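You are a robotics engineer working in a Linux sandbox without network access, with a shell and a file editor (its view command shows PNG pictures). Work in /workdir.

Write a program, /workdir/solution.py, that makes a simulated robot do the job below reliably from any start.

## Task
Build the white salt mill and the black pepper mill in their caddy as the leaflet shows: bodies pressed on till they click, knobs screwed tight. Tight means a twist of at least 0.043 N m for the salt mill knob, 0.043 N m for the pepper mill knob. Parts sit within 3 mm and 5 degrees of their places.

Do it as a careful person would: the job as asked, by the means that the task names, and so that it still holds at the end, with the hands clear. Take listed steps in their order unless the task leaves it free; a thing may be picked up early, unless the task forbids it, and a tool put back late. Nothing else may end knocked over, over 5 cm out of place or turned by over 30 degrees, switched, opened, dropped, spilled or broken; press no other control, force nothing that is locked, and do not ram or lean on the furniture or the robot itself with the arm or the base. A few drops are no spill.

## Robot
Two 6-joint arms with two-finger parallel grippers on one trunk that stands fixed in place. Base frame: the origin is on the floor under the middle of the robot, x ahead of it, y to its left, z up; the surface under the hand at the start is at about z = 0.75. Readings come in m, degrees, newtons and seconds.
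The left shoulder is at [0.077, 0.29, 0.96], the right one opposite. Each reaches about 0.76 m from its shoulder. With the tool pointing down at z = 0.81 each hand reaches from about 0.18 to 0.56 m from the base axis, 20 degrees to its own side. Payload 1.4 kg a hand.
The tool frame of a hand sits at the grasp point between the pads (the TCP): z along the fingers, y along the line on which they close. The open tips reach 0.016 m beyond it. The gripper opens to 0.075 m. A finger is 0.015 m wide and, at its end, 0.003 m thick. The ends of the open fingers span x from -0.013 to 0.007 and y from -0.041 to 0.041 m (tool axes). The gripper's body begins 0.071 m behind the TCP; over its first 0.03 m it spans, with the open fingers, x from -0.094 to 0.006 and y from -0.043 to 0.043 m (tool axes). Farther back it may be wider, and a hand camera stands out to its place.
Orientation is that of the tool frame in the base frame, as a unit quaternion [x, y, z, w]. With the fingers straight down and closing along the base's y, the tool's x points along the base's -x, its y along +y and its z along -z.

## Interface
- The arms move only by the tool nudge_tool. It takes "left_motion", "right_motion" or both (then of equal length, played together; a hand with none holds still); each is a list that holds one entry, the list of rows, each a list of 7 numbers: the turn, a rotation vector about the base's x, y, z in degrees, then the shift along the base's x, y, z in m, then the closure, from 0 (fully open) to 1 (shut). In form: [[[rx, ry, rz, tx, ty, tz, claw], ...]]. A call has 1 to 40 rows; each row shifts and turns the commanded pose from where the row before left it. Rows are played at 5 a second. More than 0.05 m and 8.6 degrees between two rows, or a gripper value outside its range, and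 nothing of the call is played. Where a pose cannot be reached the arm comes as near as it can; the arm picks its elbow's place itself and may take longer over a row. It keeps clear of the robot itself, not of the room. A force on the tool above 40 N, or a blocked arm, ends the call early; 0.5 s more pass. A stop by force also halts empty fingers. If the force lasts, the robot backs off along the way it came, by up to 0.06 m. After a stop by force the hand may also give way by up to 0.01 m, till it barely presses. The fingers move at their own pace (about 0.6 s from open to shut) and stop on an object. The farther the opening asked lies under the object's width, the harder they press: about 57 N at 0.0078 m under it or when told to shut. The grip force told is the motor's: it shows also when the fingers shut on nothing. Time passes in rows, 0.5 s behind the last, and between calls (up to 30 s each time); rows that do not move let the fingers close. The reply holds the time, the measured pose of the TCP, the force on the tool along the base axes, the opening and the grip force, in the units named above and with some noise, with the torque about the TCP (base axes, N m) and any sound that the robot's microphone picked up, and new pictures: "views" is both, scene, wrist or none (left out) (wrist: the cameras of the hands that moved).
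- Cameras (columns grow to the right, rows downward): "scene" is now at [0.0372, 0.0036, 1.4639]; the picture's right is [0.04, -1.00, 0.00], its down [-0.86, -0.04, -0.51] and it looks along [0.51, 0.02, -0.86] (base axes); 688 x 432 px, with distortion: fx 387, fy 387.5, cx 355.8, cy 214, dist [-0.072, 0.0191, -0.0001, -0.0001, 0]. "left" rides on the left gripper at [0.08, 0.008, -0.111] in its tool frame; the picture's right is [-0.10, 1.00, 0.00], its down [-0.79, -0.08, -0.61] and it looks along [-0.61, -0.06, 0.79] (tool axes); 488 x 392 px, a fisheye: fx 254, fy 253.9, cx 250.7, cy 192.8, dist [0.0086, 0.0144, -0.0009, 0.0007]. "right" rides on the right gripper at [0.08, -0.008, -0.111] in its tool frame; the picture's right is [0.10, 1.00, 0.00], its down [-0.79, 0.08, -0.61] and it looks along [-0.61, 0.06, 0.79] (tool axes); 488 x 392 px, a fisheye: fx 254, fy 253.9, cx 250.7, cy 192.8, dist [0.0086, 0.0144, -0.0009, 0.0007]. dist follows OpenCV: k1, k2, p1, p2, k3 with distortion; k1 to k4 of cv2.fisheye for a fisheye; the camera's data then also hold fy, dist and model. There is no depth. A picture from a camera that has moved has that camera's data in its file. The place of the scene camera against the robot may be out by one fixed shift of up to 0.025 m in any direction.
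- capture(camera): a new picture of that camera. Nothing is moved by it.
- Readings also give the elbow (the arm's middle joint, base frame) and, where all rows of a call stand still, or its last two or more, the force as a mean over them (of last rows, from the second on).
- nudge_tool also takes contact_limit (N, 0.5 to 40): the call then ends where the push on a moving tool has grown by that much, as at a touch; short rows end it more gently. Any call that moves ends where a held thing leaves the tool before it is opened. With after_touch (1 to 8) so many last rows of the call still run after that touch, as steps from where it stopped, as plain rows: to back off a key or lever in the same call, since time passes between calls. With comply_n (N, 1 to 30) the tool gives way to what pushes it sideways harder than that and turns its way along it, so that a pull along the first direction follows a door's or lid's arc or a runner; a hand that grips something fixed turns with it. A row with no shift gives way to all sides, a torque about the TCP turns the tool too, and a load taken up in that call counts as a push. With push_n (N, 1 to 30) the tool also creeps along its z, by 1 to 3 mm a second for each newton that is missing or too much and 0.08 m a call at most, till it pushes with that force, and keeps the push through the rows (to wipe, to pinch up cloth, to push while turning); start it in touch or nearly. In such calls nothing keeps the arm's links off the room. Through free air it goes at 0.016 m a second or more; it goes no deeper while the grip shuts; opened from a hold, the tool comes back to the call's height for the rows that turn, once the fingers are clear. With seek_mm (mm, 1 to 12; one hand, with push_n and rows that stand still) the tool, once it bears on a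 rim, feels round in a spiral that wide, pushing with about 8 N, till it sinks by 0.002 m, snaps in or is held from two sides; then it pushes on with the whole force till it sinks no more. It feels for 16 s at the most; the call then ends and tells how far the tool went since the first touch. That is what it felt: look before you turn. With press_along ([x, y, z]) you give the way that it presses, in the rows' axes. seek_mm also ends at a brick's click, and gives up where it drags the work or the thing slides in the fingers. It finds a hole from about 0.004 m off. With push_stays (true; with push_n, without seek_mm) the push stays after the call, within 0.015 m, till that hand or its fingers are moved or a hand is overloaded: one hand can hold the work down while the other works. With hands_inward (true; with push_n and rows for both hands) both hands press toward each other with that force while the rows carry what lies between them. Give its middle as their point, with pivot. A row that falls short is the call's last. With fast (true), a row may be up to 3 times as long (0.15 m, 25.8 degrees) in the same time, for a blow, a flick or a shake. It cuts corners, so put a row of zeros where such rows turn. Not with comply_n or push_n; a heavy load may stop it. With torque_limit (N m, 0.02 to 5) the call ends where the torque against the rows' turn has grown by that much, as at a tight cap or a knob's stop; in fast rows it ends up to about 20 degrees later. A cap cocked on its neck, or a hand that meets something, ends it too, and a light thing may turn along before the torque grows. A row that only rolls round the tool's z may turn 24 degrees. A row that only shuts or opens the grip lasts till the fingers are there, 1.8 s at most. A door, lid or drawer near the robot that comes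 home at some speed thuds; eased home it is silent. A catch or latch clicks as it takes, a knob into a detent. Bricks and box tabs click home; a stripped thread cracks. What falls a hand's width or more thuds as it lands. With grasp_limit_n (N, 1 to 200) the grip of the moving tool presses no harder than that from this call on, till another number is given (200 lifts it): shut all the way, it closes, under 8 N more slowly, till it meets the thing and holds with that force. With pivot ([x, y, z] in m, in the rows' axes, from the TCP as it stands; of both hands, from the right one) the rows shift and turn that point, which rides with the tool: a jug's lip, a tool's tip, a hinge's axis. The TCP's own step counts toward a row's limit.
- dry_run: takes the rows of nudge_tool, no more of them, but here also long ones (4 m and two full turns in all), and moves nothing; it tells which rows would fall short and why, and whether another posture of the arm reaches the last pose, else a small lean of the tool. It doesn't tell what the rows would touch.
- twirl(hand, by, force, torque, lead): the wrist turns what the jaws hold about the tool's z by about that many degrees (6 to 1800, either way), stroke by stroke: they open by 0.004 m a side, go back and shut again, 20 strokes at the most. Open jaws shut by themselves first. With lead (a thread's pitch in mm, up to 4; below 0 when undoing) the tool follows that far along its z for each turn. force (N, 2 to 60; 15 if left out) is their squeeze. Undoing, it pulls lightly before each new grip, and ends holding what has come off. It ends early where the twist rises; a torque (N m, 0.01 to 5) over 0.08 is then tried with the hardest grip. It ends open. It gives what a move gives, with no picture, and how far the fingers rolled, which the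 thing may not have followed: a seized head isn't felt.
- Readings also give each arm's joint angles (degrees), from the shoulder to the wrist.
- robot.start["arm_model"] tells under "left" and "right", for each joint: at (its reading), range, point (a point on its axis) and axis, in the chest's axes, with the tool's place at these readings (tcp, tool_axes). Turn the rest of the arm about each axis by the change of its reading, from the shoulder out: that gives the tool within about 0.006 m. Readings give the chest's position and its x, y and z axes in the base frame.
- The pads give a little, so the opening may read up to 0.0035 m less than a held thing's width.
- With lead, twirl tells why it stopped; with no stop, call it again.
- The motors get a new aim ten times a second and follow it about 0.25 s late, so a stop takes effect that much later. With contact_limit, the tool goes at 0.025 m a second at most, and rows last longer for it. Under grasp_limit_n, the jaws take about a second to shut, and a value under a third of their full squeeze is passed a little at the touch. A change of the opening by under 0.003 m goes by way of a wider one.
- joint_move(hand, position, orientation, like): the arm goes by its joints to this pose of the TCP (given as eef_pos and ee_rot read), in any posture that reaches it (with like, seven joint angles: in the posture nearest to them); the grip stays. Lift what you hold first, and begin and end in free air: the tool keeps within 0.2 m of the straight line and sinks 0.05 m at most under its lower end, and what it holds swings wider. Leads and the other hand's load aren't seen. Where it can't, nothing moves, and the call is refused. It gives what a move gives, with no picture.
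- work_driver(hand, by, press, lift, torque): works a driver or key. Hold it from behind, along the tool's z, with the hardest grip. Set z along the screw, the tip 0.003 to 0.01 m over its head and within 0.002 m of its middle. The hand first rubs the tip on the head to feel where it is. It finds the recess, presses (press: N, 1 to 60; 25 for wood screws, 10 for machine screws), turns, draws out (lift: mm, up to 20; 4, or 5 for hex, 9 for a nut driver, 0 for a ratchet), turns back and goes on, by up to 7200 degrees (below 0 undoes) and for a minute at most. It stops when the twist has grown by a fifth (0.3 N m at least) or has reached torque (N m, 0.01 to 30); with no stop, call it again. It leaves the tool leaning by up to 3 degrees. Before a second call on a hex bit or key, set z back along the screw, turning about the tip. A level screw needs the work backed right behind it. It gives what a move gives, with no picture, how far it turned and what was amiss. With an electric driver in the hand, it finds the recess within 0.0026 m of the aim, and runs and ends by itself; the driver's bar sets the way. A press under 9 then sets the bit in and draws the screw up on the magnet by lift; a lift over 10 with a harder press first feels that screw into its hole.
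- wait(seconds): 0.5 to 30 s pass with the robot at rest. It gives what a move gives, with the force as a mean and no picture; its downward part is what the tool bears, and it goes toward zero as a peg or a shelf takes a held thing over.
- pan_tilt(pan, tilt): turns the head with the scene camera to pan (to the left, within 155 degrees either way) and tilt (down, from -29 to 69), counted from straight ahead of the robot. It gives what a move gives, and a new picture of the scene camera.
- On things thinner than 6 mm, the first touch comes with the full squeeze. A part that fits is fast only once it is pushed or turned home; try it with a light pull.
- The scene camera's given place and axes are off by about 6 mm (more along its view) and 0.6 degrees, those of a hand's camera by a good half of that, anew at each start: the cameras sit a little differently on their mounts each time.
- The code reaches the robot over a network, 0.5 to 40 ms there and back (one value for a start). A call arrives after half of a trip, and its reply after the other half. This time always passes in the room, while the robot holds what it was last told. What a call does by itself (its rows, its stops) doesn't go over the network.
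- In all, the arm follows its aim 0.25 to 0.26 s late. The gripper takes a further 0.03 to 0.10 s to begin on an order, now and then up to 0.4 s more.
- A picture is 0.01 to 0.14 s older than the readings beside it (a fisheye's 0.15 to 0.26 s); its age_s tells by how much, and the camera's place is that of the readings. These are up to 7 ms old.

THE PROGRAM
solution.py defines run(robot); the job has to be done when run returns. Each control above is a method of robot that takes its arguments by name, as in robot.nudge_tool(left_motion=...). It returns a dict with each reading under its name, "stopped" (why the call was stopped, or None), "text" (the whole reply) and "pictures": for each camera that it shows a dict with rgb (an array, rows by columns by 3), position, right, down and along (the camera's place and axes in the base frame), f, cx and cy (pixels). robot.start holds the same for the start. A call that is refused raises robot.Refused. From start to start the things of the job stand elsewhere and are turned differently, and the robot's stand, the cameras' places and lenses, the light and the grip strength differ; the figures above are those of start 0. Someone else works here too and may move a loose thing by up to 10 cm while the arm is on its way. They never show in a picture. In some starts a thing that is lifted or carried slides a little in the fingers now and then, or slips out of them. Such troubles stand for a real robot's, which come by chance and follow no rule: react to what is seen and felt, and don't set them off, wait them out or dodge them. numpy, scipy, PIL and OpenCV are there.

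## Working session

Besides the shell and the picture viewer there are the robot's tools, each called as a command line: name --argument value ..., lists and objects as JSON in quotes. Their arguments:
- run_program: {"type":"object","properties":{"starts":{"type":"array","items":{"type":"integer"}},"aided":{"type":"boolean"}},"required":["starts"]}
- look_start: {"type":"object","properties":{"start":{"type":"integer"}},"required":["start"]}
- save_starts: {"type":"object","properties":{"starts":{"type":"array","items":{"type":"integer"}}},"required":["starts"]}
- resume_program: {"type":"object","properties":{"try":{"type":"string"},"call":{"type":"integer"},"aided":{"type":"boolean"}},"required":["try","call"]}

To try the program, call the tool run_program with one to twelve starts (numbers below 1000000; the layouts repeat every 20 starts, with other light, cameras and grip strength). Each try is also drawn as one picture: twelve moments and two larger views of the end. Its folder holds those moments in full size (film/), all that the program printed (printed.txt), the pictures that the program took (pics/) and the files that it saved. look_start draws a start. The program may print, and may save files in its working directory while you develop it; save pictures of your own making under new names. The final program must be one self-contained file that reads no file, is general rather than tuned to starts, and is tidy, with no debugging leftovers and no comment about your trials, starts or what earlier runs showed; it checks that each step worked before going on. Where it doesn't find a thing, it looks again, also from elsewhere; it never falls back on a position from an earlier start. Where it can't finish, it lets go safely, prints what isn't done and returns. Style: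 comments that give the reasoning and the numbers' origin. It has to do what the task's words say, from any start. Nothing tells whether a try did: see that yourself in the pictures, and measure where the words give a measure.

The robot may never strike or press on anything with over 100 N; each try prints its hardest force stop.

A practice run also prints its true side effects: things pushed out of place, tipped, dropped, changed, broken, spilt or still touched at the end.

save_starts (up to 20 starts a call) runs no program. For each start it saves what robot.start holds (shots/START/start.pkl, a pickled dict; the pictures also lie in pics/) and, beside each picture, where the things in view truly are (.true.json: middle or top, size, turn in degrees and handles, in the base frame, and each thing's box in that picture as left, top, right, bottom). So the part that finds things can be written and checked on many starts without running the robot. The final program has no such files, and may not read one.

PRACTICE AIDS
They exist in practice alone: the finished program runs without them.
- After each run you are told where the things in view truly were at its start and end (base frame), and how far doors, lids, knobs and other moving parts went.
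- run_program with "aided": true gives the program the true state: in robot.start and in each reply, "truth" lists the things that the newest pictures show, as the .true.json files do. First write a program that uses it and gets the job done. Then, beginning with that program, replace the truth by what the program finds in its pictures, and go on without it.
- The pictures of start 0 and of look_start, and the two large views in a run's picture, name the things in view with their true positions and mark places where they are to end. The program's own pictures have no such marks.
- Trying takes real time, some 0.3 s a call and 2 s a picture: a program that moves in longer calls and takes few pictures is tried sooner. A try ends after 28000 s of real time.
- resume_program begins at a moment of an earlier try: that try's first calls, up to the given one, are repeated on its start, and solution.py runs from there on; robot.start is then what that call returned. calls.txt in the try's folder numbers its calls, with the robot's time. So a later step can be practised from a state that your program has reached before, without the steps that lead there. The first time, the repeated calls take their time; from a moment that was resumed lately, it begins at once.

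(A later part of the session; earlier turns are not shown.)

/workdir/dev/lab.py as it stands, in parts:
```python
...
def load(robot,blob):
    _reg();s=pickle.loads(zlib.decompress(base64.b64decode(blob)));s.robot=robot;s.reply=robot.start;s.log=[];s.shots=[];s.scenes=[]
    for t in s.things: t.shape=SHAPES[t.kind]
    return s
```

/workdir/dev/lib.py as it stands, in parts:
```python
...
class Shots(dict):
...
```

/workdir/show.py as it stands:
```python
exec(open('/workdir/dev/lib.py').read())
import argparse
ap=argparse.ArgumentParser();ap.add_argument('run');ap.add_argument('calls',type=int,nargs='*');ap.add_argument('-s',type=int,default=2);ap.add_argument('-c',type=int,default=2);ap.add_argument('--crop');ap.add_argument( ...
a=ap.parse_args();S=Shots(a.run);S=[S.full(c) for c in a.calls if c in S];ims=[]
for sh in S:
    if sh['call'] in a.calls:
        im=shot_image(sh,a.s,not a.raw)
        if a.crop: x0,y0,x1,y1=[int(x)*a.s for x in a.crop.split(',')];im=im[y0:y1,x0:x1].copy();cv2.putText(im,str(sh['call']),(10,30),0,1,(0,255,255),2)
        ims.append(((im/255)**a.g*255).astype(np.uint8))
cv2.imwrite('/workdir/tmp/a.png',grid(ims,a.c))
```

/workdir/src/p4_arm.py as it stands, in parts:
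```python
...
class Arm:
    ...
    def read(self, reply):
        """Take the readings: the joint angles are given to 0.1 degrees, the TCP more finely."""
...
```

View /workdir/tmp/a.png

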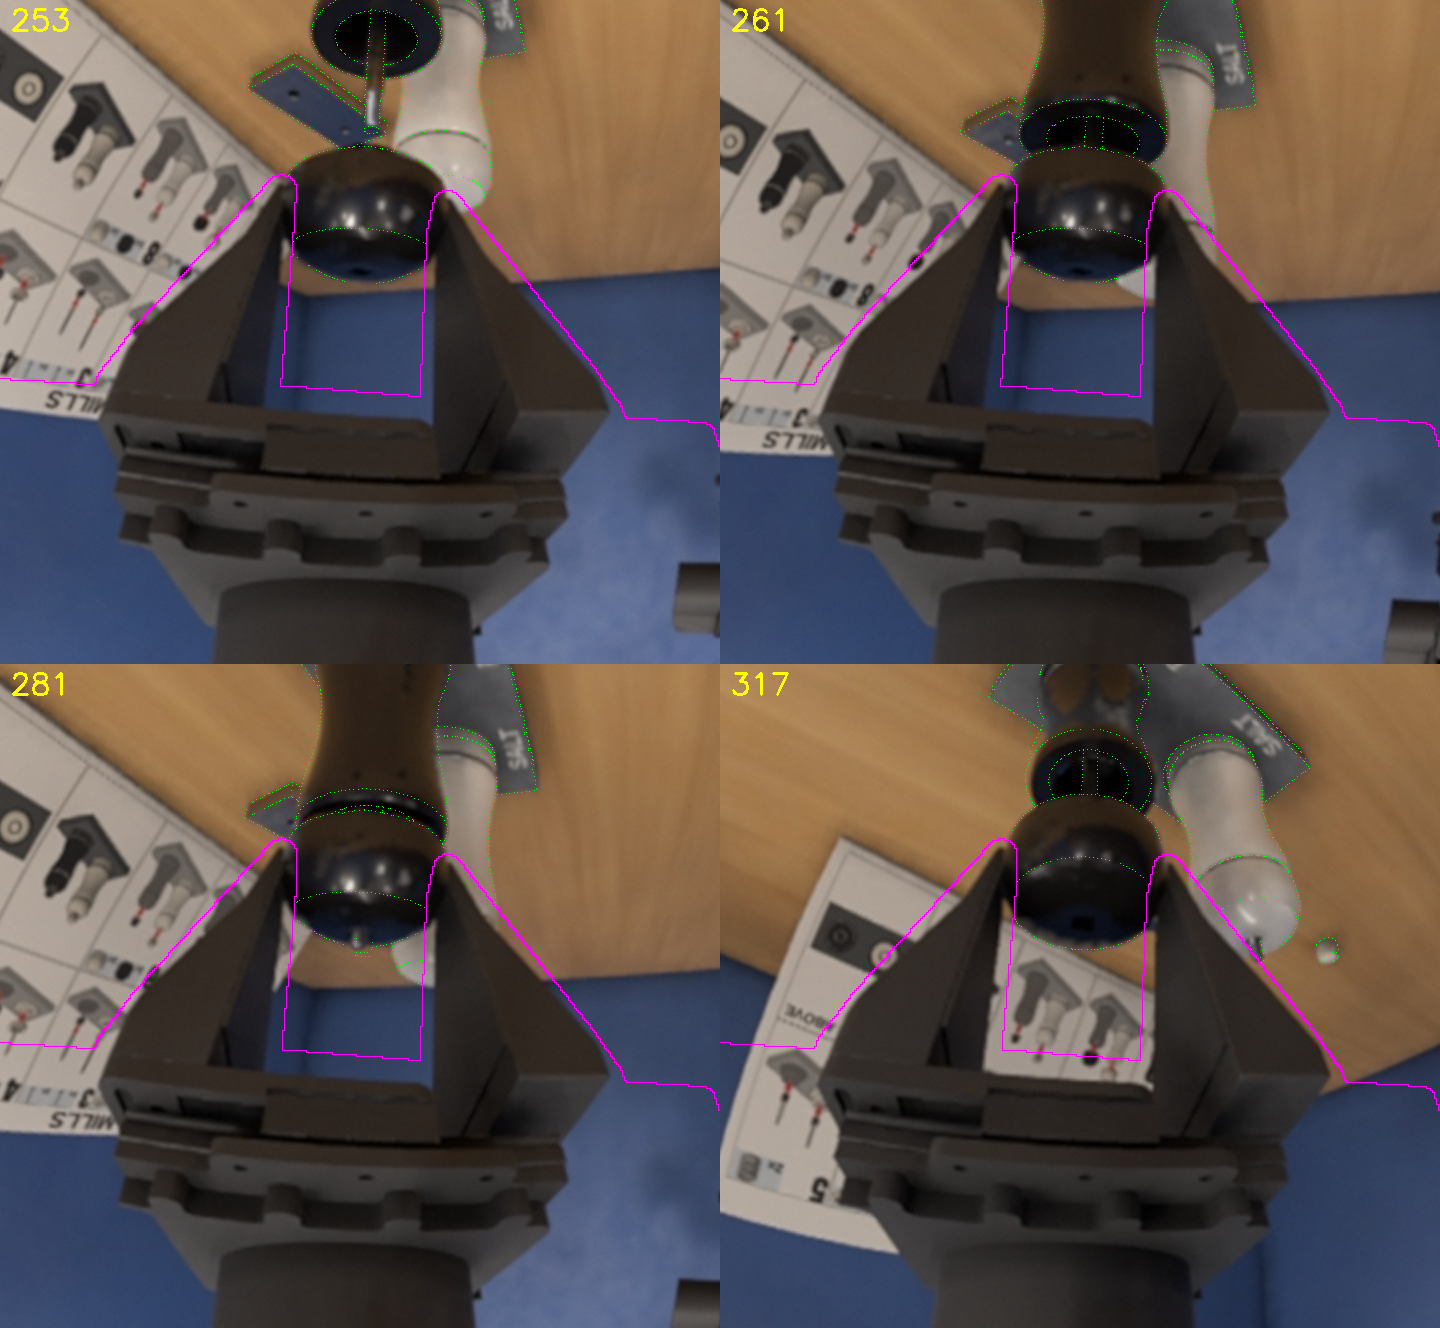

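```bash
cd /workdir && python3 - <<'E'
import pickle,numpy as np
for st,c in ((2,117),(2,142),(2,152),(3,183),(5,126),(9,151),(9,162)):
    L=pickle.load(open(f'runs/020_start{st}/log.pkl','rb'))
    r=L[c];h='left' if 'left_motion' in r['args'] else 'right'
    print(st,c,h,[ (L[k][h+'_grip_width'],L[k][h+'_grasp_force'],round(L[k]['time']-L[k-1]['time'],1)) for k in (c-1,c,c+1)],r['args'].get('grasp_limit_n'),r['stopped'])
import collections
D=collections.defaultdict(list)
for st in (0,1,2,3,5,6,7,8,9):
    L=pickle.load(open(f'runs/020_start{st}/log.pkl','rb'))
    for k,r in enumerate(L):
        if k and 'grasp_limit_n' in r['args']:
            h='left' if 'left_motion' in r['args'] else 'right'
            D[r['args']['grasp_limit_n']].append((st,round(r[h+'_grip_width']*1000,1),round(L[k+1][h+'_grip_width']*1000,1),r[h+'_grasp_force'],round(r['time']-L[k-1]['time'],1)))
for f in (15,25,30,40,50,60): print(f,D[f][:26])
print(D[12][::25])
E
```

```text
2 117 left [(0.0349, 0.1, 1.0), (0.017, 0.1, 1.3), (0.0748, 0.2, 1.5)] 15 None
2 142 right [(0.0345, 0.0, 1.2), (0.0166, 0.2, 1.3), (0.0749, 0.1, 1.5)] 15 None
2 152 right [(0.0344, 0.0, 0.9), (0.0164, 0.0, 1.3), (0.0751, 0.1, 1.5)] 15 None
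3 183 right [(0.0347, 0.0, 1.1), (0.0169, 0.1, 1.3), (0.0747, 0.0, 1.6)] 15 None
5 126 left [(0.0342, 0.1, 1.0), (0.016, 0.0, 1.3), (0.0745, 0.1, 1.5)] 15 None
9 151 left [(0.0342, 0.0, 1.0), (0.0162, 0.1, 1.3), (0.0749, 0.0, 1.5)] 15 None
9 162 left [(0.0348, 0.1, 0.9), (0.0166, 0.0, 1.3), (0.0746, 0.0, 1.6)] 15 None
15 [(0, 14.1, 11.7, 0.0, 1.5), (0, 12.6, 12.5, 3.5, 1.6), (1, 14.3, 11.4, 0.0, 1.5), (1, 11.6, 11.5, 22.7, 1.9), (2, 17.0, 74.8, 0.1, 1.3), (2, 11.7, 11.6, 23.4, 1.9), (2, 16.6, 74.9, 0.2, 1.3), (2, 16.4, 75.1, 0.0, 1.3), (2, 12.0, 11.6, 20.2, 2.0), (3, 12.6, 12.5, 15.8, 1.9), (3, 16.9, 74.7, 0.1, 1.3), (3, 14.7, 11.8, 0.0, 1.4), (5, 16.0, 74.5, 0.0, 1.3), (5, 12.3, 12.2, 9.9, 1.7), (5, 14.2, 12.7, 0.1, 1.5), (6, 12.2, 12.2, 12.5, 1.8), (6, 12.4, 12.3, 13.5, 1.8), (7, 14.0, 11.7, 0.1, 1.4), (7, 12.3, 12.3, 17.7, 1.9), (8, 13.2, 12.8, 0.1, 1.5), (8, 12.8, 12.8, 9.9, 1.7), (9, 16.2, 74.9, 0.1, 1.3), (9, 16.6, 74.6, 0.0, 1.3), (9, 17.2, 75.1, 0.1, 1.4), (9, 11.8, 11.2, 24.2, 1.9), (9, 13.7, 11.7, 0.0, 1.5)]
25 [(0, 19.0, 18.7, 11.3, 1.3), (0, 19.2, 18.9, 11.2, 1.4), (0, 18.6, 18.4, 18.4, 1.4), (1, 19.1, 19.0, 12.0, 1.3), (1, 19.1, 18.8, 10.6, 1.3), (1, 47.2, 46.4, 6.2, 1.4), (1, 49.6, 46.3, 0.1, 1.4), (5, 18.7, 18.7, 24.3, 1.4), (5, 18.9, 18.6, 24.1, 1.4), (5, 46.4, 46.4, 23.8, 1.3), (5, 46.0, 46.0, 23.3, 1.3), (8, 18.7, 18.7, 24.8, 1.3), (8, 18.9, 18.9, 24.1, 1.3), (8, 46.1, 46.1, 24.7, 1.4), (8, 46.3, 46.2, 24.5, 1.4)]
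30 [(0, 50.0, 50.0, 25.2, 1.3), (0, 50.7, 50.6, 26.9, 1.3), (0, 35.9, 35.7, 26.3, 1.4), (0, 35.5, 35.4, 27.5, 1.4), (1, 50.6, 50.6, 25.8, 1.3), (1, 50.4, 50.4, 26.8, 1.3), (1, 35.9, 35.9, 27.6, 1.4), (1, 36.3, 36.3, 27.1, 1.3), (1, 18.8, 18.6, 28.1, 1.3), (2, 50.9, 50.9, 26.9, 1.3), (2, 50.3, 50.3, 25.8, 1.6), (2, 35.8, 35.8, 27.8, 1.3), (2, 35.7, 35.3, 28.2, 1.4), (3, 50.4, 50.3, 23.8, 1.3), (3, 50.1, 50.1, 26.1, 1.5), (3, 51.2, 51.1, 22.7, 1.3), (3, 35.6, 35.6, 26.7, 1.4), (3, 36.2, 35.9, 26.0, 1.3), (3, 35.2, 35.2, 25.6, 1.3), (5, 50.2, 50.2, 28.8, 1.4), (5, 49.9, 50.0, 29.9, 1.4), (5, 35.9, 35.9, 28.4, 1.3), (5, 35.2, 35.3, 22.6, 1.3), (5, 18.7, 18.4, 28.5, 1.3), (6, 50.8, 50.8, 25.3, 1.5), (6, 51.1, 51.1, 26.1, 1.4)]
40 [(0, 45.9, 45.9, 34.1, 1.9), (0, 46.1, 46.1, 38.1, 1.3), (0, 46.4, 46.4, 33.6, 1.8), (1, 46.5, 46.5, 34.2, 1.9), (1, 46.1, 46.1, 40.2, 1.4), (1, 46.0, 46.0, 39.0, 1.4), (2, 46.7, 46.7, 34.4, 1.3), (2, 46.4, 46.4, 34.7, 1.3), (2, 46.8, 46.3, 28.2, 1.3), (2, 45.9, 45.9, 34.2, 1.3), (2, 46.1, 46.1, 34.5, 1.6), (2, 46.3, 46.3, 34.5, 1.5), (3, 46.5, 46.5, 37.3, 1.4), (3, 46.5, 46.6, 36.1, 1.3), (3, 45.8, 45.8, 32.4, 1.9), (3, 46.0, 46.0, 36.6, 1.3), (3, 46.8, 46.5, 36.7, 1.5), (5, 46.2, 46.2, 39.7, 1.5), (5, 46.1, 46.1, 36.6, 1.4), (5, 46.3, 46.3, 36.8, 1.3), (8, 46.4, 46.3, 35.8, 1.3), (8, 46.6, 46.6, 36.1, 1.3), (8, 46.0, 45.9, 36.0, 1.4), (9, 46.4, 46.4, 35.4, 1.3), (9, 46.2, 46.2, 35.4, 1.3), (9, 45.8, 45.8, 34.9, 1.3)]
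50 [(0, 46.1, 46.1, 44.5, 1.3), (0, 45.0, 45.0, 44.4, 1.3), (1, 46.2, 46.2, 45.8, 1.4), (1, 45.5, 45.5, 45.2, 1.4), (2, 46.5, 46.5, 46.4, 1.3), (2, 46.2, 46.2, 46.1, 1.3), (3, 46.2, 46.2, 53.9, 1.3), (3, 46.3, 46.3, 54.2, 1.3), (5, 46.1, 46.1, 51.1, 1.9), (5, 46.2, 46.2, 50.6, 1.3), (6, 45.1, 45.1, 45.5, 1.3), (6, 46.2, 46.2, 45.8, 1.3), (6, 45.0, 45.0, 45.3, 1.4), (7, 46.0, 46.0, 49.3, 1.3), (8, 45.2, 45.2, 52.0, 1.4), (8, 46.5, 46.5, 52.2, 1.3), (8, 45.8, 45.8, 52.0, 1.3), (9, 45.4, 45.4, 45.3, 1.3), (9, 45.6, 45.1, 45.7, 1.4), (9, 45.4, 45.4, 44.7, 1.4)]
60 [(0, 5.6, 5.6, 57.0, 1.3), (0, 5.6, 5.6, 56.9, 1.3), (1, 5.6, 5.6, 58.0, 1.4), (1, 3.8, 3.8, 57.9, 1.3), (1, 18.8, 18.3, 58.5, 1.3), (2, 5.5, 5.5, 58.7, 1.3), (2, 5.5, 5.5, 59.5, 1.3), (3, 4.0, 4.2, 54.3, 1.3), (3, 5.6, 5.6, 54.4, 1.3), (5, 5.5, 5.5, 51.1, 1.4), (5, 5.5, 5.5, 50.5, 1.3), (5, 18.8, 19.1, 50.3, 1.3), (6, 5.4, 5.4, 58.5, 1.4), (6, 5.0, 5.0, 58.1, 1.3), (7, 5.5, 5.5, 56.0, 1.3), (7, 4.0, 3.9, 56.1, 1.3), (8, 5.7, 5.7, 52.2, 1.3), (8, 4.0, 4.0, 51.9, 1.3), (8, 18.5, 18.3, 52.4, 2.1), (9, 4.0, 4.0, 59.9, 1.3), (9, 5.4, 5.4, 60.1, 1.4)]
[(1, 19.2, 19.2, 15.0, 1.4), (1, 19.5, 19.5, 11.9, 2.2), (5, 19.4, 19.4, 11.3, 2.2), (8, 19.0, 19.0, 13.4, 1.3), (8, 18.9, 18.8, 9.7, 2.1)]
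```

```bash
cd /workdir && sed -n 160,219p runs/020_start7/log.txt | cut -c1-200; echo; grep -n -A12 "^fit(pepper body" runs/020_start9/log.txt | head -30 | cut -c1-200
```

```text
 look 120 l [ 0.6 -0.4 -0.7] [ 0.  -0.1  0. ] lag-0.0 w11.7 cpu0.3 ssp:80 | salt spring err [-0.4  0.2 -1. ] tilt 0/0.3 inhand [-1.6 -0.6 12.8]
carry(left) [120 t293]
   >> 121 stopped in row 9 (left hand): the held thing left the tool; the commanded pose is now the measured one ['heard: thud', 'stopped in row 9 (left hand): the held thing left the tool; the comman
 look 121 l [-0.9 -0.8  0.1] [-0.1  0.1 -0.2] lag-0.2 w1.1 cpu0.6  | salt spring err [ -56.6 -180.4  182. ] tilt 0/0.2 inhand [-246.8   -6.1  108.2]
enter(left) [121 t296]
 look 122 l [0.4 0.1 0.4] [-0.  -0.1  0. ] lag0.8 w1.1 cpu0.3  | salt spring err [ -44.2 -184.5  164.2] tilt 0/1.3 inhand [-240.6    9.3   90.8]
  steer 4 [-0.8  0.4  3.2] [-0.2 -1.1  1.1]
nod(left) [126 t302]
 look 127 l [ 0.7  0.7 -0.4] [ 0.1 -0.   0.1] lag0.9 w1.1 cpu0.5  | salt spring err [ -47.  -181.8  146.2] tilt 0/0.4 inhand [-231.3   -2.4   77.4]
 look 129 l [-0.  -0.1  1. ] [-0.1 -0.   0. ] lag1.8 w0.1 cpu0.6  | salt spring err [ -42.2 -188.9  135.7] tilt 0/2.9 inhand [-234.2   13.6   56.3]
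   MOVED salt shaft 129 130 [472.   1. 832.] [467.   1. 832.] tilt 1 5
 look 131 l [ 0.   0.2 -0.7] [-0.   0.1 -0. ] lag1.3 w0.1 cpu0.5  | salt spring err [ -45.1 -183.3   85.5] tilt 0/0.7 inhand [-209.1    4.9   19.3]
   MOVED salt shaft 131 132 [467.   1. 832.] [461.   0. 832.] tilt 5 11
 look 133 l [ 0.2  0.  -0.1] [-0. -0. -0.] lag2.4 w0.1 cpu0.5  | salt spring err [ -47.2 -182.9   51.4] tilt 0/1.0 inhand [-196.     1.9  -13.1]
leave(left) [133 t316]
let_go(left) [133 t316]
   MOVED salt foot 133 134 [473.   1. 770.] [470.   2. 776.] tilt 0 13
   MOVED salt shaft 133 134 [461.   0. 832.] [444.   7. 833.] tilt 11 25
   MOVED salt ring 133 134 [472.   1. 783.] [466.   3. 788.] tilt 0 13
   MOVED salt foot 134 135 [470.   2. 776.] [472.   2. 770.] tilt 13 0
   MOVED salt shaft 134 135 [444.   7. 833.] [460.   2. 832.] tilt 25 10
   MOVED salt ring 134 135 [466.   3. 788.] [471.   2. 783.] tilt 13 0
 look 135 l [0.4 0.7 0.1] [ 0.1 -0.   0.1] lag0.6 w11.9 cpu0.8 ssp:37 | salt spring err [ -46.2 -183.4   39.5] tilt 0/0.0
 done fit cpu 8
MARK fit 135 322.2
fit(pepper spring) [135 t322]
take(right pepper spring) [135 t322]
surround right pepper spring lean -25 yaw 7 [135]
rest(left) [135 t322]
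 look 137 r [ 0.9  0.4 -0.7] [ 0.  -0.2 -0. ] lag0.7 w35.2 cpu0.3 psp:71 | pepper spring err [-0.4  1.1  0. ] tilt 0/0.0
 look 138 r [-0.3  0.1 -0.1] [0.  0.1 0. ] lag0.7 w35.2 cpu0.2 psp:59 | pepper spring err [-0.4  1.1  0. ] tilt 0/0.0
  steer 2 [ 0.4 -0.6  0.9] [-0.2 -0.3  0.2]
 look 142 r [ 0.   0.  -0.4] [-0.  -0.   0.1] lag0.8 w12.3 cpu0.3 psp:84 | pepper spring err [-0.9 -0.2 -0.4] tilt 0/0.2 inhand [-1.9  0.1 15.5]
carry(right) [142 t343]
 look 144 r [-0.  -0.1  1. ] [ 0.  -0.1 -0. ] lag2.0 w12.3 cpu0.7 ssh:31 psp:79 | pepper spring err [-0.6  0.7  0.3] tilt 0/0.1 inhand [-0.6  0.3 16.8] rel [  1.   -3.  154.5]
enter(right) [144 t353]
 look 146 r [-0.1  0.4 -0.1] [0.  0.  0.1] lag1.8 w12.3 cpu0.6 ssh:30 ssp:36 psp:74 | pepper spring err [-1.2  0.8  0.5] tilt 1/1.1 inhand [-0.1 -0.  17.2] rel [  4.    1.  147.5]
  steer 4 [ 0.6 -0.3 -4.5] [1.1 1.7 2.9]
nod(right) [150 t361]
 look 151 r [ 0.2 -0.2 -0.2] [ 0.1  0.  -0.1] lag0.3 w12.3 cpu0.6 ssh:26 psp:74 | pepper spring err [-1.3  0.4  0.2] tilt 2/2.1 inhand [-0.  -0.3 16.8] rel [  4.   -1.  131.5]
 look 153 r [ 0.5 -0.6  0.1] [-0.1 -0.  -0.1] lag1.3 w12.3 cpu0.7 ssh:23 psp:71 | pepper spring err [-1.1  0.6 -0.5] tilt 1/0.3 inhand [ 0.2 -0.2 16.1] rel [  1.   -4.  105.5]
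 look 154 r [ 0.2 -0.1  0.1] [ 0.  0. -0.] lag1.1 w12.3 cpu0.6 ssh:28 psp:83 | pepper spring err [-0.7  0.4 -0.3] tilt 1/0.2 inhand [-0.2 -0.1 16. ] rel [ 0.  -3.  66.5]
 look 155 r [ 0.4 -0.  -0.2] [ 0. -0.  0.] lag1.0 w12.3 cpu0.7 psh:21 psp:78 | pepper spring err [-0.6  0.1 -0.5] tilt 1/0.0 inhand [-0.3 -0.4 15.8] rel [ 0.  -1.  30.5]
leave(right) [155 t372]
let_go(right) [155 t372]
 look 158 r [ 0.1 -0.   0.3] [-0. -0. -0.] lag1.8 w24.3 cpu0.8 ssh:29 psp:81 | pepper spring err [-0.7  0.7  0.4] tilt 0/0.0 rel [ 0.  -1.  28.5]
 done fit cpu 10
MARK fit 158 378.9
fit(salt body) [158 t379]
take(left salt body) [158 t379]
surround left salt body lean 25 yaw -15 [158]
rest(right) [158 t379]
 look 161 l [ 0.1  0.4 -0.5] [0.1 0.  0. ] lag2.5 w67.5 cpu0.4 sbo:72 | salt body err [-0.8 -0.2  0. ] tilt 0/0.0
 look 163 l [-0.1 -0.1 -0.9] [ 0.   0.1 -0.1] lag2.3 w67.5 cpu0.4 sbo:70 | salt body err [-0.8 -0.2  0. ] tilt 0/0.0
  steer 3 [ 1.7 -0.6  3.5] [-0.3  1.4 -0.7]
 look 169 l [-0.5  1.1 -0.4] [ 0.1  0.1 -0. ] lag3.8 w46.0 cpu0.3 sbo:68 | salt body err [-0.  -0.9 -0.1] tilt 1/1.3 inhand [13.8  1.2 41.9]
carry(left) [169 t406]
SETBACK 169 no clear way for the left hand
back_off() [169 t406]
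   MOVED salt spring 169 170 [517. 185. 758.] [510. 168. 758.] tilt 0 0

286:fit(pepper body) [233 t561]
287-take(right pepper body) [233 t561]
288-surround right pepper body lean 20 yaw -8 [233]
289-rest(left) [233 t561]
290- look 235 r [ 0.6  1.2 -0.9] [0.1 0.  0.2] lag0.3 w67.8 cpu0.4 pbo:79 | pepper body err [-1.  -0.1  0. ] tilt 0/0.0
291- look 236 r [0.5 0.5 0.1] [ 0.1 -0.   0. ] lag0.7 w67.8 cpu0.2 pbo:79 | pepper body err [-1.  -0.1  0. ] tilt 0/0.0
292-  steer 2 [ 0.9  0.6 -0.4] [-0.1  0.5  0.4]
293- look 240 r [-0.1 -0.  -0.1] [-0.  0.  0.] lag0.3 w45.1 cpu0.4 pbo:30 | pepper body err [-2.6  1.7 19.4] tilt 1/1.1 inhand [16.2 -1.1 56.2]
294-carry(right) [240 t578]
295- look 241 r [-0.2 -0.   0.7] [-0.  -0.1  0.1] lag0.5 w45.1 cpu0.7 pbo:28 | pepper body err [-3.  -1.1 19.2] tilt 1/0.5 inhand [16.3 -1.6 56. ] rel [  1.   -1.  131.5]
296-  steer 2 [-0.4 -0.6  1.4] [-0.2  0.6  0.8]
297- look 244 r [ 0.1  0.4 -0.2] [ 0. -0.  0.] lag0.5 w44.9 cpu0.8 pbo:30 | pepper body err [-3.3 -1.9 19.2] tilt 1/0.2 inhand [15.5 -1.5 56.1] rel [ 2.   1.  65.5]
298-enter(right) [244 t588]
--
350:fit(pepper body) [304 t678]
351-take(right pepper body) [304 t678]
352-surround right pepper body lean 15 yaw 15 [304]
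353- look 305 r [ 0.1 -0.2 -1.3] [-0.1  0.1  0.1] lag0.1 w68.1 cpu1.0 psh:26 pbo:76 | pepper body err [-0.3  0.9  0. ] tilt 0/0.0 rel [-1.  -1.  13.5]
354- look 306 r [ 0.6 -0.2 -0.1] [ 0.1 -0.  -0.1] lag0.3 w68.1 cpu0.9 psh:19 pbo:73 | pepper body err [-0.4  0.9  0. ] tilt 0/0.0 rel [-1.  -1.  13.5]
355-  steer 1 [-0.  -0.2  1. ] [-0.   0.3 -0.2]
356- look 309 r [-0.6  0.3  0.3] [-0.   0.   0.1] lag0.3 w45.4 cpu0.7 psh:24 pbo:82 | pepper body err [-1.3  0.1 -0.3] tilt 0/0.3 inhand [ 6.4 -0.4 38.1] rel [ 0.  -1.  49.5]
357-carry(right) [309 t691]
358- look 310 r [ 0.3 -0.6 -0.4] [-0.1  0.  -0.1] lag0.3 w45.4 cpu0.6 psp:39 pbo:86 | pepper body err [-1.1  0.4  0.3] tilt 0/0.3 inhand [ 7.4 -1.1 38.5] rel [  1.   -4.  146.5]
359-  steer 3 [ 0.  -0.2  0.3] [ 0.   0.  -0.1]
360- look 314 r [ 0.5 -0.4  0.5] [ 0.  -0.1 -0.1] lag0.2 w45.4 cpu0.7 pri:27 psp:9 pbo:83 | pepper body err [-1.1 -0.3  0.5] tilt 0/0.3 inhand [ 6.9 -0.7 38.8] rel [-2.  -4.  84.5]
361-enter(right) [314 t702]
362- look 315 r [-0.3  0.  -0.6] [0.  0.1 0. ] lag0.1 w45.4 cpu0.7 pbo:83 | pepper body err [-1.1 -0.2  0. ] tilt 1/0.5 inhand [ 6.9 -0.8 38.3] rel [-3.  -3.  35.5]
```

```bash
cd /workdir && for s in 1 5 8; do echo == $s; grep -E "^(strokes|run_down|tighten|  yaws)" runs/020_start$s/log.txt | awk '/^tighten/{exit} {print}' | sed 's/  yaws //; s/shaft.*head/head/; s/ body.*//' | awk '/^(strokes|run)/{print; next} {printf "%s/%s/%s ", $2,substr($3,3),$6} END{print ""}'; done; grep -A14 "^run_down(salt" runs/020_start8/log.txt | cut -c1-170
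```

```text
== 1
run_down(salt) [311 t706]
strokes right lean 0 first 120 sweep 180
30/02/143 -149/02/119 30/02/98 -150/01/72 30/01/55 -150/01/41 30/00/17 -150/00/-7 29/00/-27 -151/99/-64 27/99/-80 -154/98/-99 26/98/-120 -156/98/147 24/98/-32 run_down(pepper) [396 t968]
strokes right lean -5 first 128 sweep 180
-111/02/-139 68/02/-159 -112/02/140 68/01/133 -113/01/107 67/01/73 -112/00/32 68/00/16 -112/00/-7 69/99/-22 -111/99/-44 69/99/-63 -111/98/-79 70/98/-137 -110/98/44 
== 5
run_down(salt) [357 t808]
strokes right lean 35 first 105 sweep 150
-149/02/-13 63/02/-18 -87/02/-41 125/01/-49 -24/01/-55 -173/01/-60 36/01/-77 -114/00/-90 97/00/-98 -52/00/-109 161/99/-113 11/99/-119 -139/99/-132 73/98/-138 -76/98/-141 134/98/123 -15/98/-27 -164/98/-173 run_down(pepper) [443 t1155]
strokes right lean 55 first 90 sweep 135
76/02/136 -57/02/129 169/02/122 34/02/115 -100/01/110 126/01/102 -9/01/90 -144/00/83 83/00/77 -51/00/74 174/00/66 41/99/63 -93/99/54 134/99/51 0/98/49 -134/98/39 91/98/5 -42/98/-117 -176/98/110 50/98/-23 -84/98/-156 
== 8
run_down(salt) [405 t843]
strokes right lean 40 first 90 sweep 142
-9/02/83 -152/02/68 65/02/60 -77/02/43 140/01/28 -2/01/9 -143/01/-7 75/00/-18 -67/00/-45 151/00/-81 10/00/-92 -128/99/-98 90/99/-131 -52/99/-154 166/99/-171 23/98/172 -119/98/160 99/98/45 -43/98/-97 run_down(pepper) [492 t1189]
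strokes right lean 50 first 75 sweep 120
42/02/139 -78/02/121 164/02/110 44/02/103 -75/01/94 167/01/86 49/01/77 -71/01/71 170/01/63 51/00/46 -68/00/33 173/00/17 54/00/1 -63/99/-7 177/99/-31 59/99/-43 -60/99/-49 -180/98/-63 63/98/-71 -55/98/-90 -175/98/152 67/98/36 -52/98/-83 
run_down(salt) [405 t843]
strokes right lean 40 first 90 sweep 142
surround right salt knob lean 40 yaw 90 [405]
 look 406 r [ 0.5 -1.3  0.1] [ 0.  -0.  -0.1] lag0.5 w30.9 cpu0.6 skn:70 | salt knob err [-0.8  0.4 -1.3] tilt 0/0.0 rel [  0.   0. 134.]
 look 407 r [ 0.6 -0.9 -0.2] [ 0.2  0.1 -0.3] lag-0.0 w30.9 cpu0.7 skn:79 | salt knob err [-0.9  0.4 -1.2] tilt 0/0.0 rel [  0.   0. 134.]
  steer 1 [ 0.1 -0.1  0.5] [ 0.2 -0.1  0.6]
let_go(right) [410 t860]
 look 412 r [ 0.3 -0.3  0.4] [ 0.2  0.1 -0.2] lag0.4 w29.2 cpu0.8 skn:57 | salt knob err [ 0.1 -1.8 -0.2] tilt 0/0.0 rel [ -1.   1. 133.]
  steer 2 [-0.5 -0.4  0.4] [-0.1  0.2  0.2]
  yaws knob -9 z902 t0 shaft -109 z832 t0 head 83 z872 t0 body -22 z817 t0 foot -173 z770 t0
let_go(right) [416 t879]
 look 418 r [ 0.3 -0.3  0.1] [ 0.2  0.  -0.1] lag0.4 w28.9 cpu0.7 skn:74 | salt knob err [-1.2 -1.4 -0.5] tilt 0/0.0 rel [  1.   0. 133.]
  steer 1 [-0.1 -0.2  0.8] [ 0.  -1.   1.3]
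  yaws knob -152 z902 t0 shaft -124 z832 t0 head 68 z872 t0 body -22 z817 t0 foot -174 z770 t0
let_go(right) [421 t897]
```

```bash
cd /workdir && python3 - <<'E'
import pickle,numpy as np
exec(open('dev/lib.py').read())
L=pickle.load(open(f'runs/020_start7/log.pkl','rb'))
for k in range(158,170):
    r=L[k];print(k,[a for a in r['args']][0][:1],len(list(r['args'].values())[0][0]),r['left_eef_pos'],r['left_joint angles'],r['left_force'],r['left_moment'])
S=Shots('020_start7');print({n:(np.array(u['centre'])*1000).round() for n,u in S[169]['truth'].items()})
E
python3 show.py 020_start7 161 163 169 -s 1 -c 3; ls runs/020_start7/film | head -20
```

```text
158 r 4 [0.1989, 0.3318, 1.0098] [-8.5, -19.2, 0.0, 113.6, 84.8, 91.6, -8.4] [1.2, 0.2, 0.6] [0.0, -0.01, 0.0]
159 r 30 [0.1987, 0.3318, 1.0098] [-8.5, -19.3, 0.0, 113.6, 84.8, 91.6, -8.4] [1.5, 0.7, 0.3] [0.01, -0.04, 0.04]
160 l 16 [0.6144, 0.1743, 0.8862] [12.9, 60.2, 0.0, 36.9, 56.1, 89.9, -1.8] [-0.7, -0.1, 0.0] [-0.02, -0.01, -0.05]
161 l 4 [0.6144, 0.1742, 0.8861] [12.9, 60.2, 0.0, 36.9, 56.1, 89.9, -1.8] [-1.2, 1.1, 0.5] [-0.02, 0.01, -0.01]
162 l 8 [0.6131, 0.1709, 0.8533] [13.3, 58.7, 0.0, 47.3, 46.9, 90.3, -1.3] [2.5, -1.0, 0.1] [-0.05, 0.0, -0.03]
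163 l 4 [0.6131, 0.1708, 0.8534] [13.3, 58.7, 0.0, 47.3, 46.9, 90.3, -1.3] [2.2, -0.7, 0.3] [-0.03, -0.01, -0.02]
164 l 2 [0.6142, 0.1726, 0.8443] [13.1, 60.1, 0.0, 46.5, 46.9, 90.2, -1.7] [-0.4, 0.3, 0.3] [0.01, 0.0, -0.03]
165 l 2 [0.6109, 0.1742, 0.8394] [13.0, 61.1, 0.0, 45.4, 48.4, 90.1, -1.4] [-3.8, 0.4, -0.8] [0.01, -0.01, 0.03]
166 l 2 [0.6148, 0.1738, 0.841] [13.0, 61.7, 0.0, 44.0, 48.7, 90.1, -1.8] [5.2, -0.7, 0.8] [0.03, 0.03, 0.0]
167 l 4 [0.6128, 0.1743, 0.844] [12.8, 61.6, 0.0, 43.4, 49.8, 89.4, -2.2] [2.2, -0.7, 0.5] [-0.01, -0.02, 0.0]
168 l 8 [0.61, 0.1743, 0.8811] [12.7, 64.6, 0.0, 28.8, 62.6, 88.6, -2.6] [-4.1, 0.0, -0.8] [0.04, -0.05, 0.04]
169 l 4 [0.6101, 0.1744, 0.8811] [12.7, 64.6, 0.0, 28.8, 62.6, 88.6, -2.6] [-4.5, 1.1, -1.1] [0.01, -0.01, 0.06]
{'caddy': array([435.,  24., 759.]), 'salt foot': array([472.,   2., 770.]), 'salt shaft': array([461.,   1., 832.]), 'salt ring': array([471.,   2., 783.]), 'salt head': array([529., 394., 767.]), 'pepper foot': array([395.,  38., 770.]), 'pepper shaft': array([395.,  38., 832.]), 'pepper ring': array([394.,  38., 783.]), 'pepper head': array([ 503., -230.,  767.]), 'salt body': array([609., 176., 832.]), 'salt knob': array([387., 394., 758.]), 'pepper body': array([ 587., -148.,  794.]), 'pepper knob': array([ 406., -298.,  758.]), 'salt spring': array([517., 185., 758.]), 'pepper spring': array([395.,  37., 797.]), 'holder': array([612., -40., 756.])}
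00_0s.png
01_27s.png
02_48s.png
03_76s.png
04_103s.png
05_123s.png
06_159s.png
07_194s.png
08_246s.png
09_312s.png
10_372s.png
11_416s.png
```

```bash
cd /workdir && python3 - <<'E'
import pickle,cv2,numpy as np
ims=[]
for st in (0,1,2,3,5,6):
    S=pickle.load(open(f'runs/020_start{st}/scenes.pkl','rb'));p=S[0]['reply']['pictures']['scene'];ims.append(p['rgb'][...,::-1])
print({k:v for k,v in p.items() if k!='rgb'})
print([(t['name'],t['centre'],t['size']) for t in S[0]['reply']['truth']])
cv2.imwrite('tmp/a.png',np.vstack([np.hstack(ims[i:i+2]) for i in (0,2,4)]))
E
```

```text
{'position': array([0.0481, 0.    , 1.4752]), 'right': array([ 3.e-04, -1.e+00,  0.e+00]), 'down': array([-7.878e-01, -2.000e-04, -6.159e-01]), 'along': array([ 6.159e-01,  2.000e-04, -7.878e-01]), 'f': 295.9, 'cx': 355.8, 'cy': 214.0, 'fy': 296.3, 'dist': array([-0.072 ,  0.0191, -0.0001, -0.0001,  0.    ]), 'model': 'radial', 'age_s': 0.035}
[('mill caddy', [0.434, 0.102, 0.759], [0.168, 0.084, 0.018]), ('salt mill foot', [0.678, 0.198, 0.759], [0.052, 0.052, 0.019]), ('salt grinder shaft', [0.663, 0.083, 0.819], [0.022, 0.022, 0.134]), ('salt grinder ring', [0.588, 0.283, 0.757], [0.037, 0.037, 0.014]), ('mill spring', [0.559, 0.188, 0.758], [0.013, 0.013, 0.016]), ('salt mill head', [0.457, 0.292, 0.767], [0.048, 0.048, 0.034]), ('pepper mill foot', [0.495, -0.216, 0.759], [0.052, 0.052, 0.019]), ('pepper grinder shaft', [0.674, 0.024, 0.819], [0.022, 0.022, 0.134]), ('pepper grinder ring', [0.636, -0.061, 0.757], [0.037, 0.037, 0.014]), ('mill spring', [0.435, -0.11, 0.758], [0.013, 0.013, 0.016]), ('pepper mill head', [0.664, -0.186, 0.767], [0.048, 0.048, 0.034]), ('salt mill body', [0.633, 0.395, 0.794], [0.052, 0.052, 0.088]), ('salt mill knob', [0.485, 0.378, 0.758], [0.02, 0.02, 0.017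]), ('pepper mill body', [0.543, -0.063, 0.794], [0.052, 0.052, 0.088]), ('pepper mill knob', [0.52, 0.026, 0.758], [0.02, 0.02, 0.017]), ('juicer jug', [0.554, -0.473, 0.78], [0.161, 0.129, 0.06])]
```

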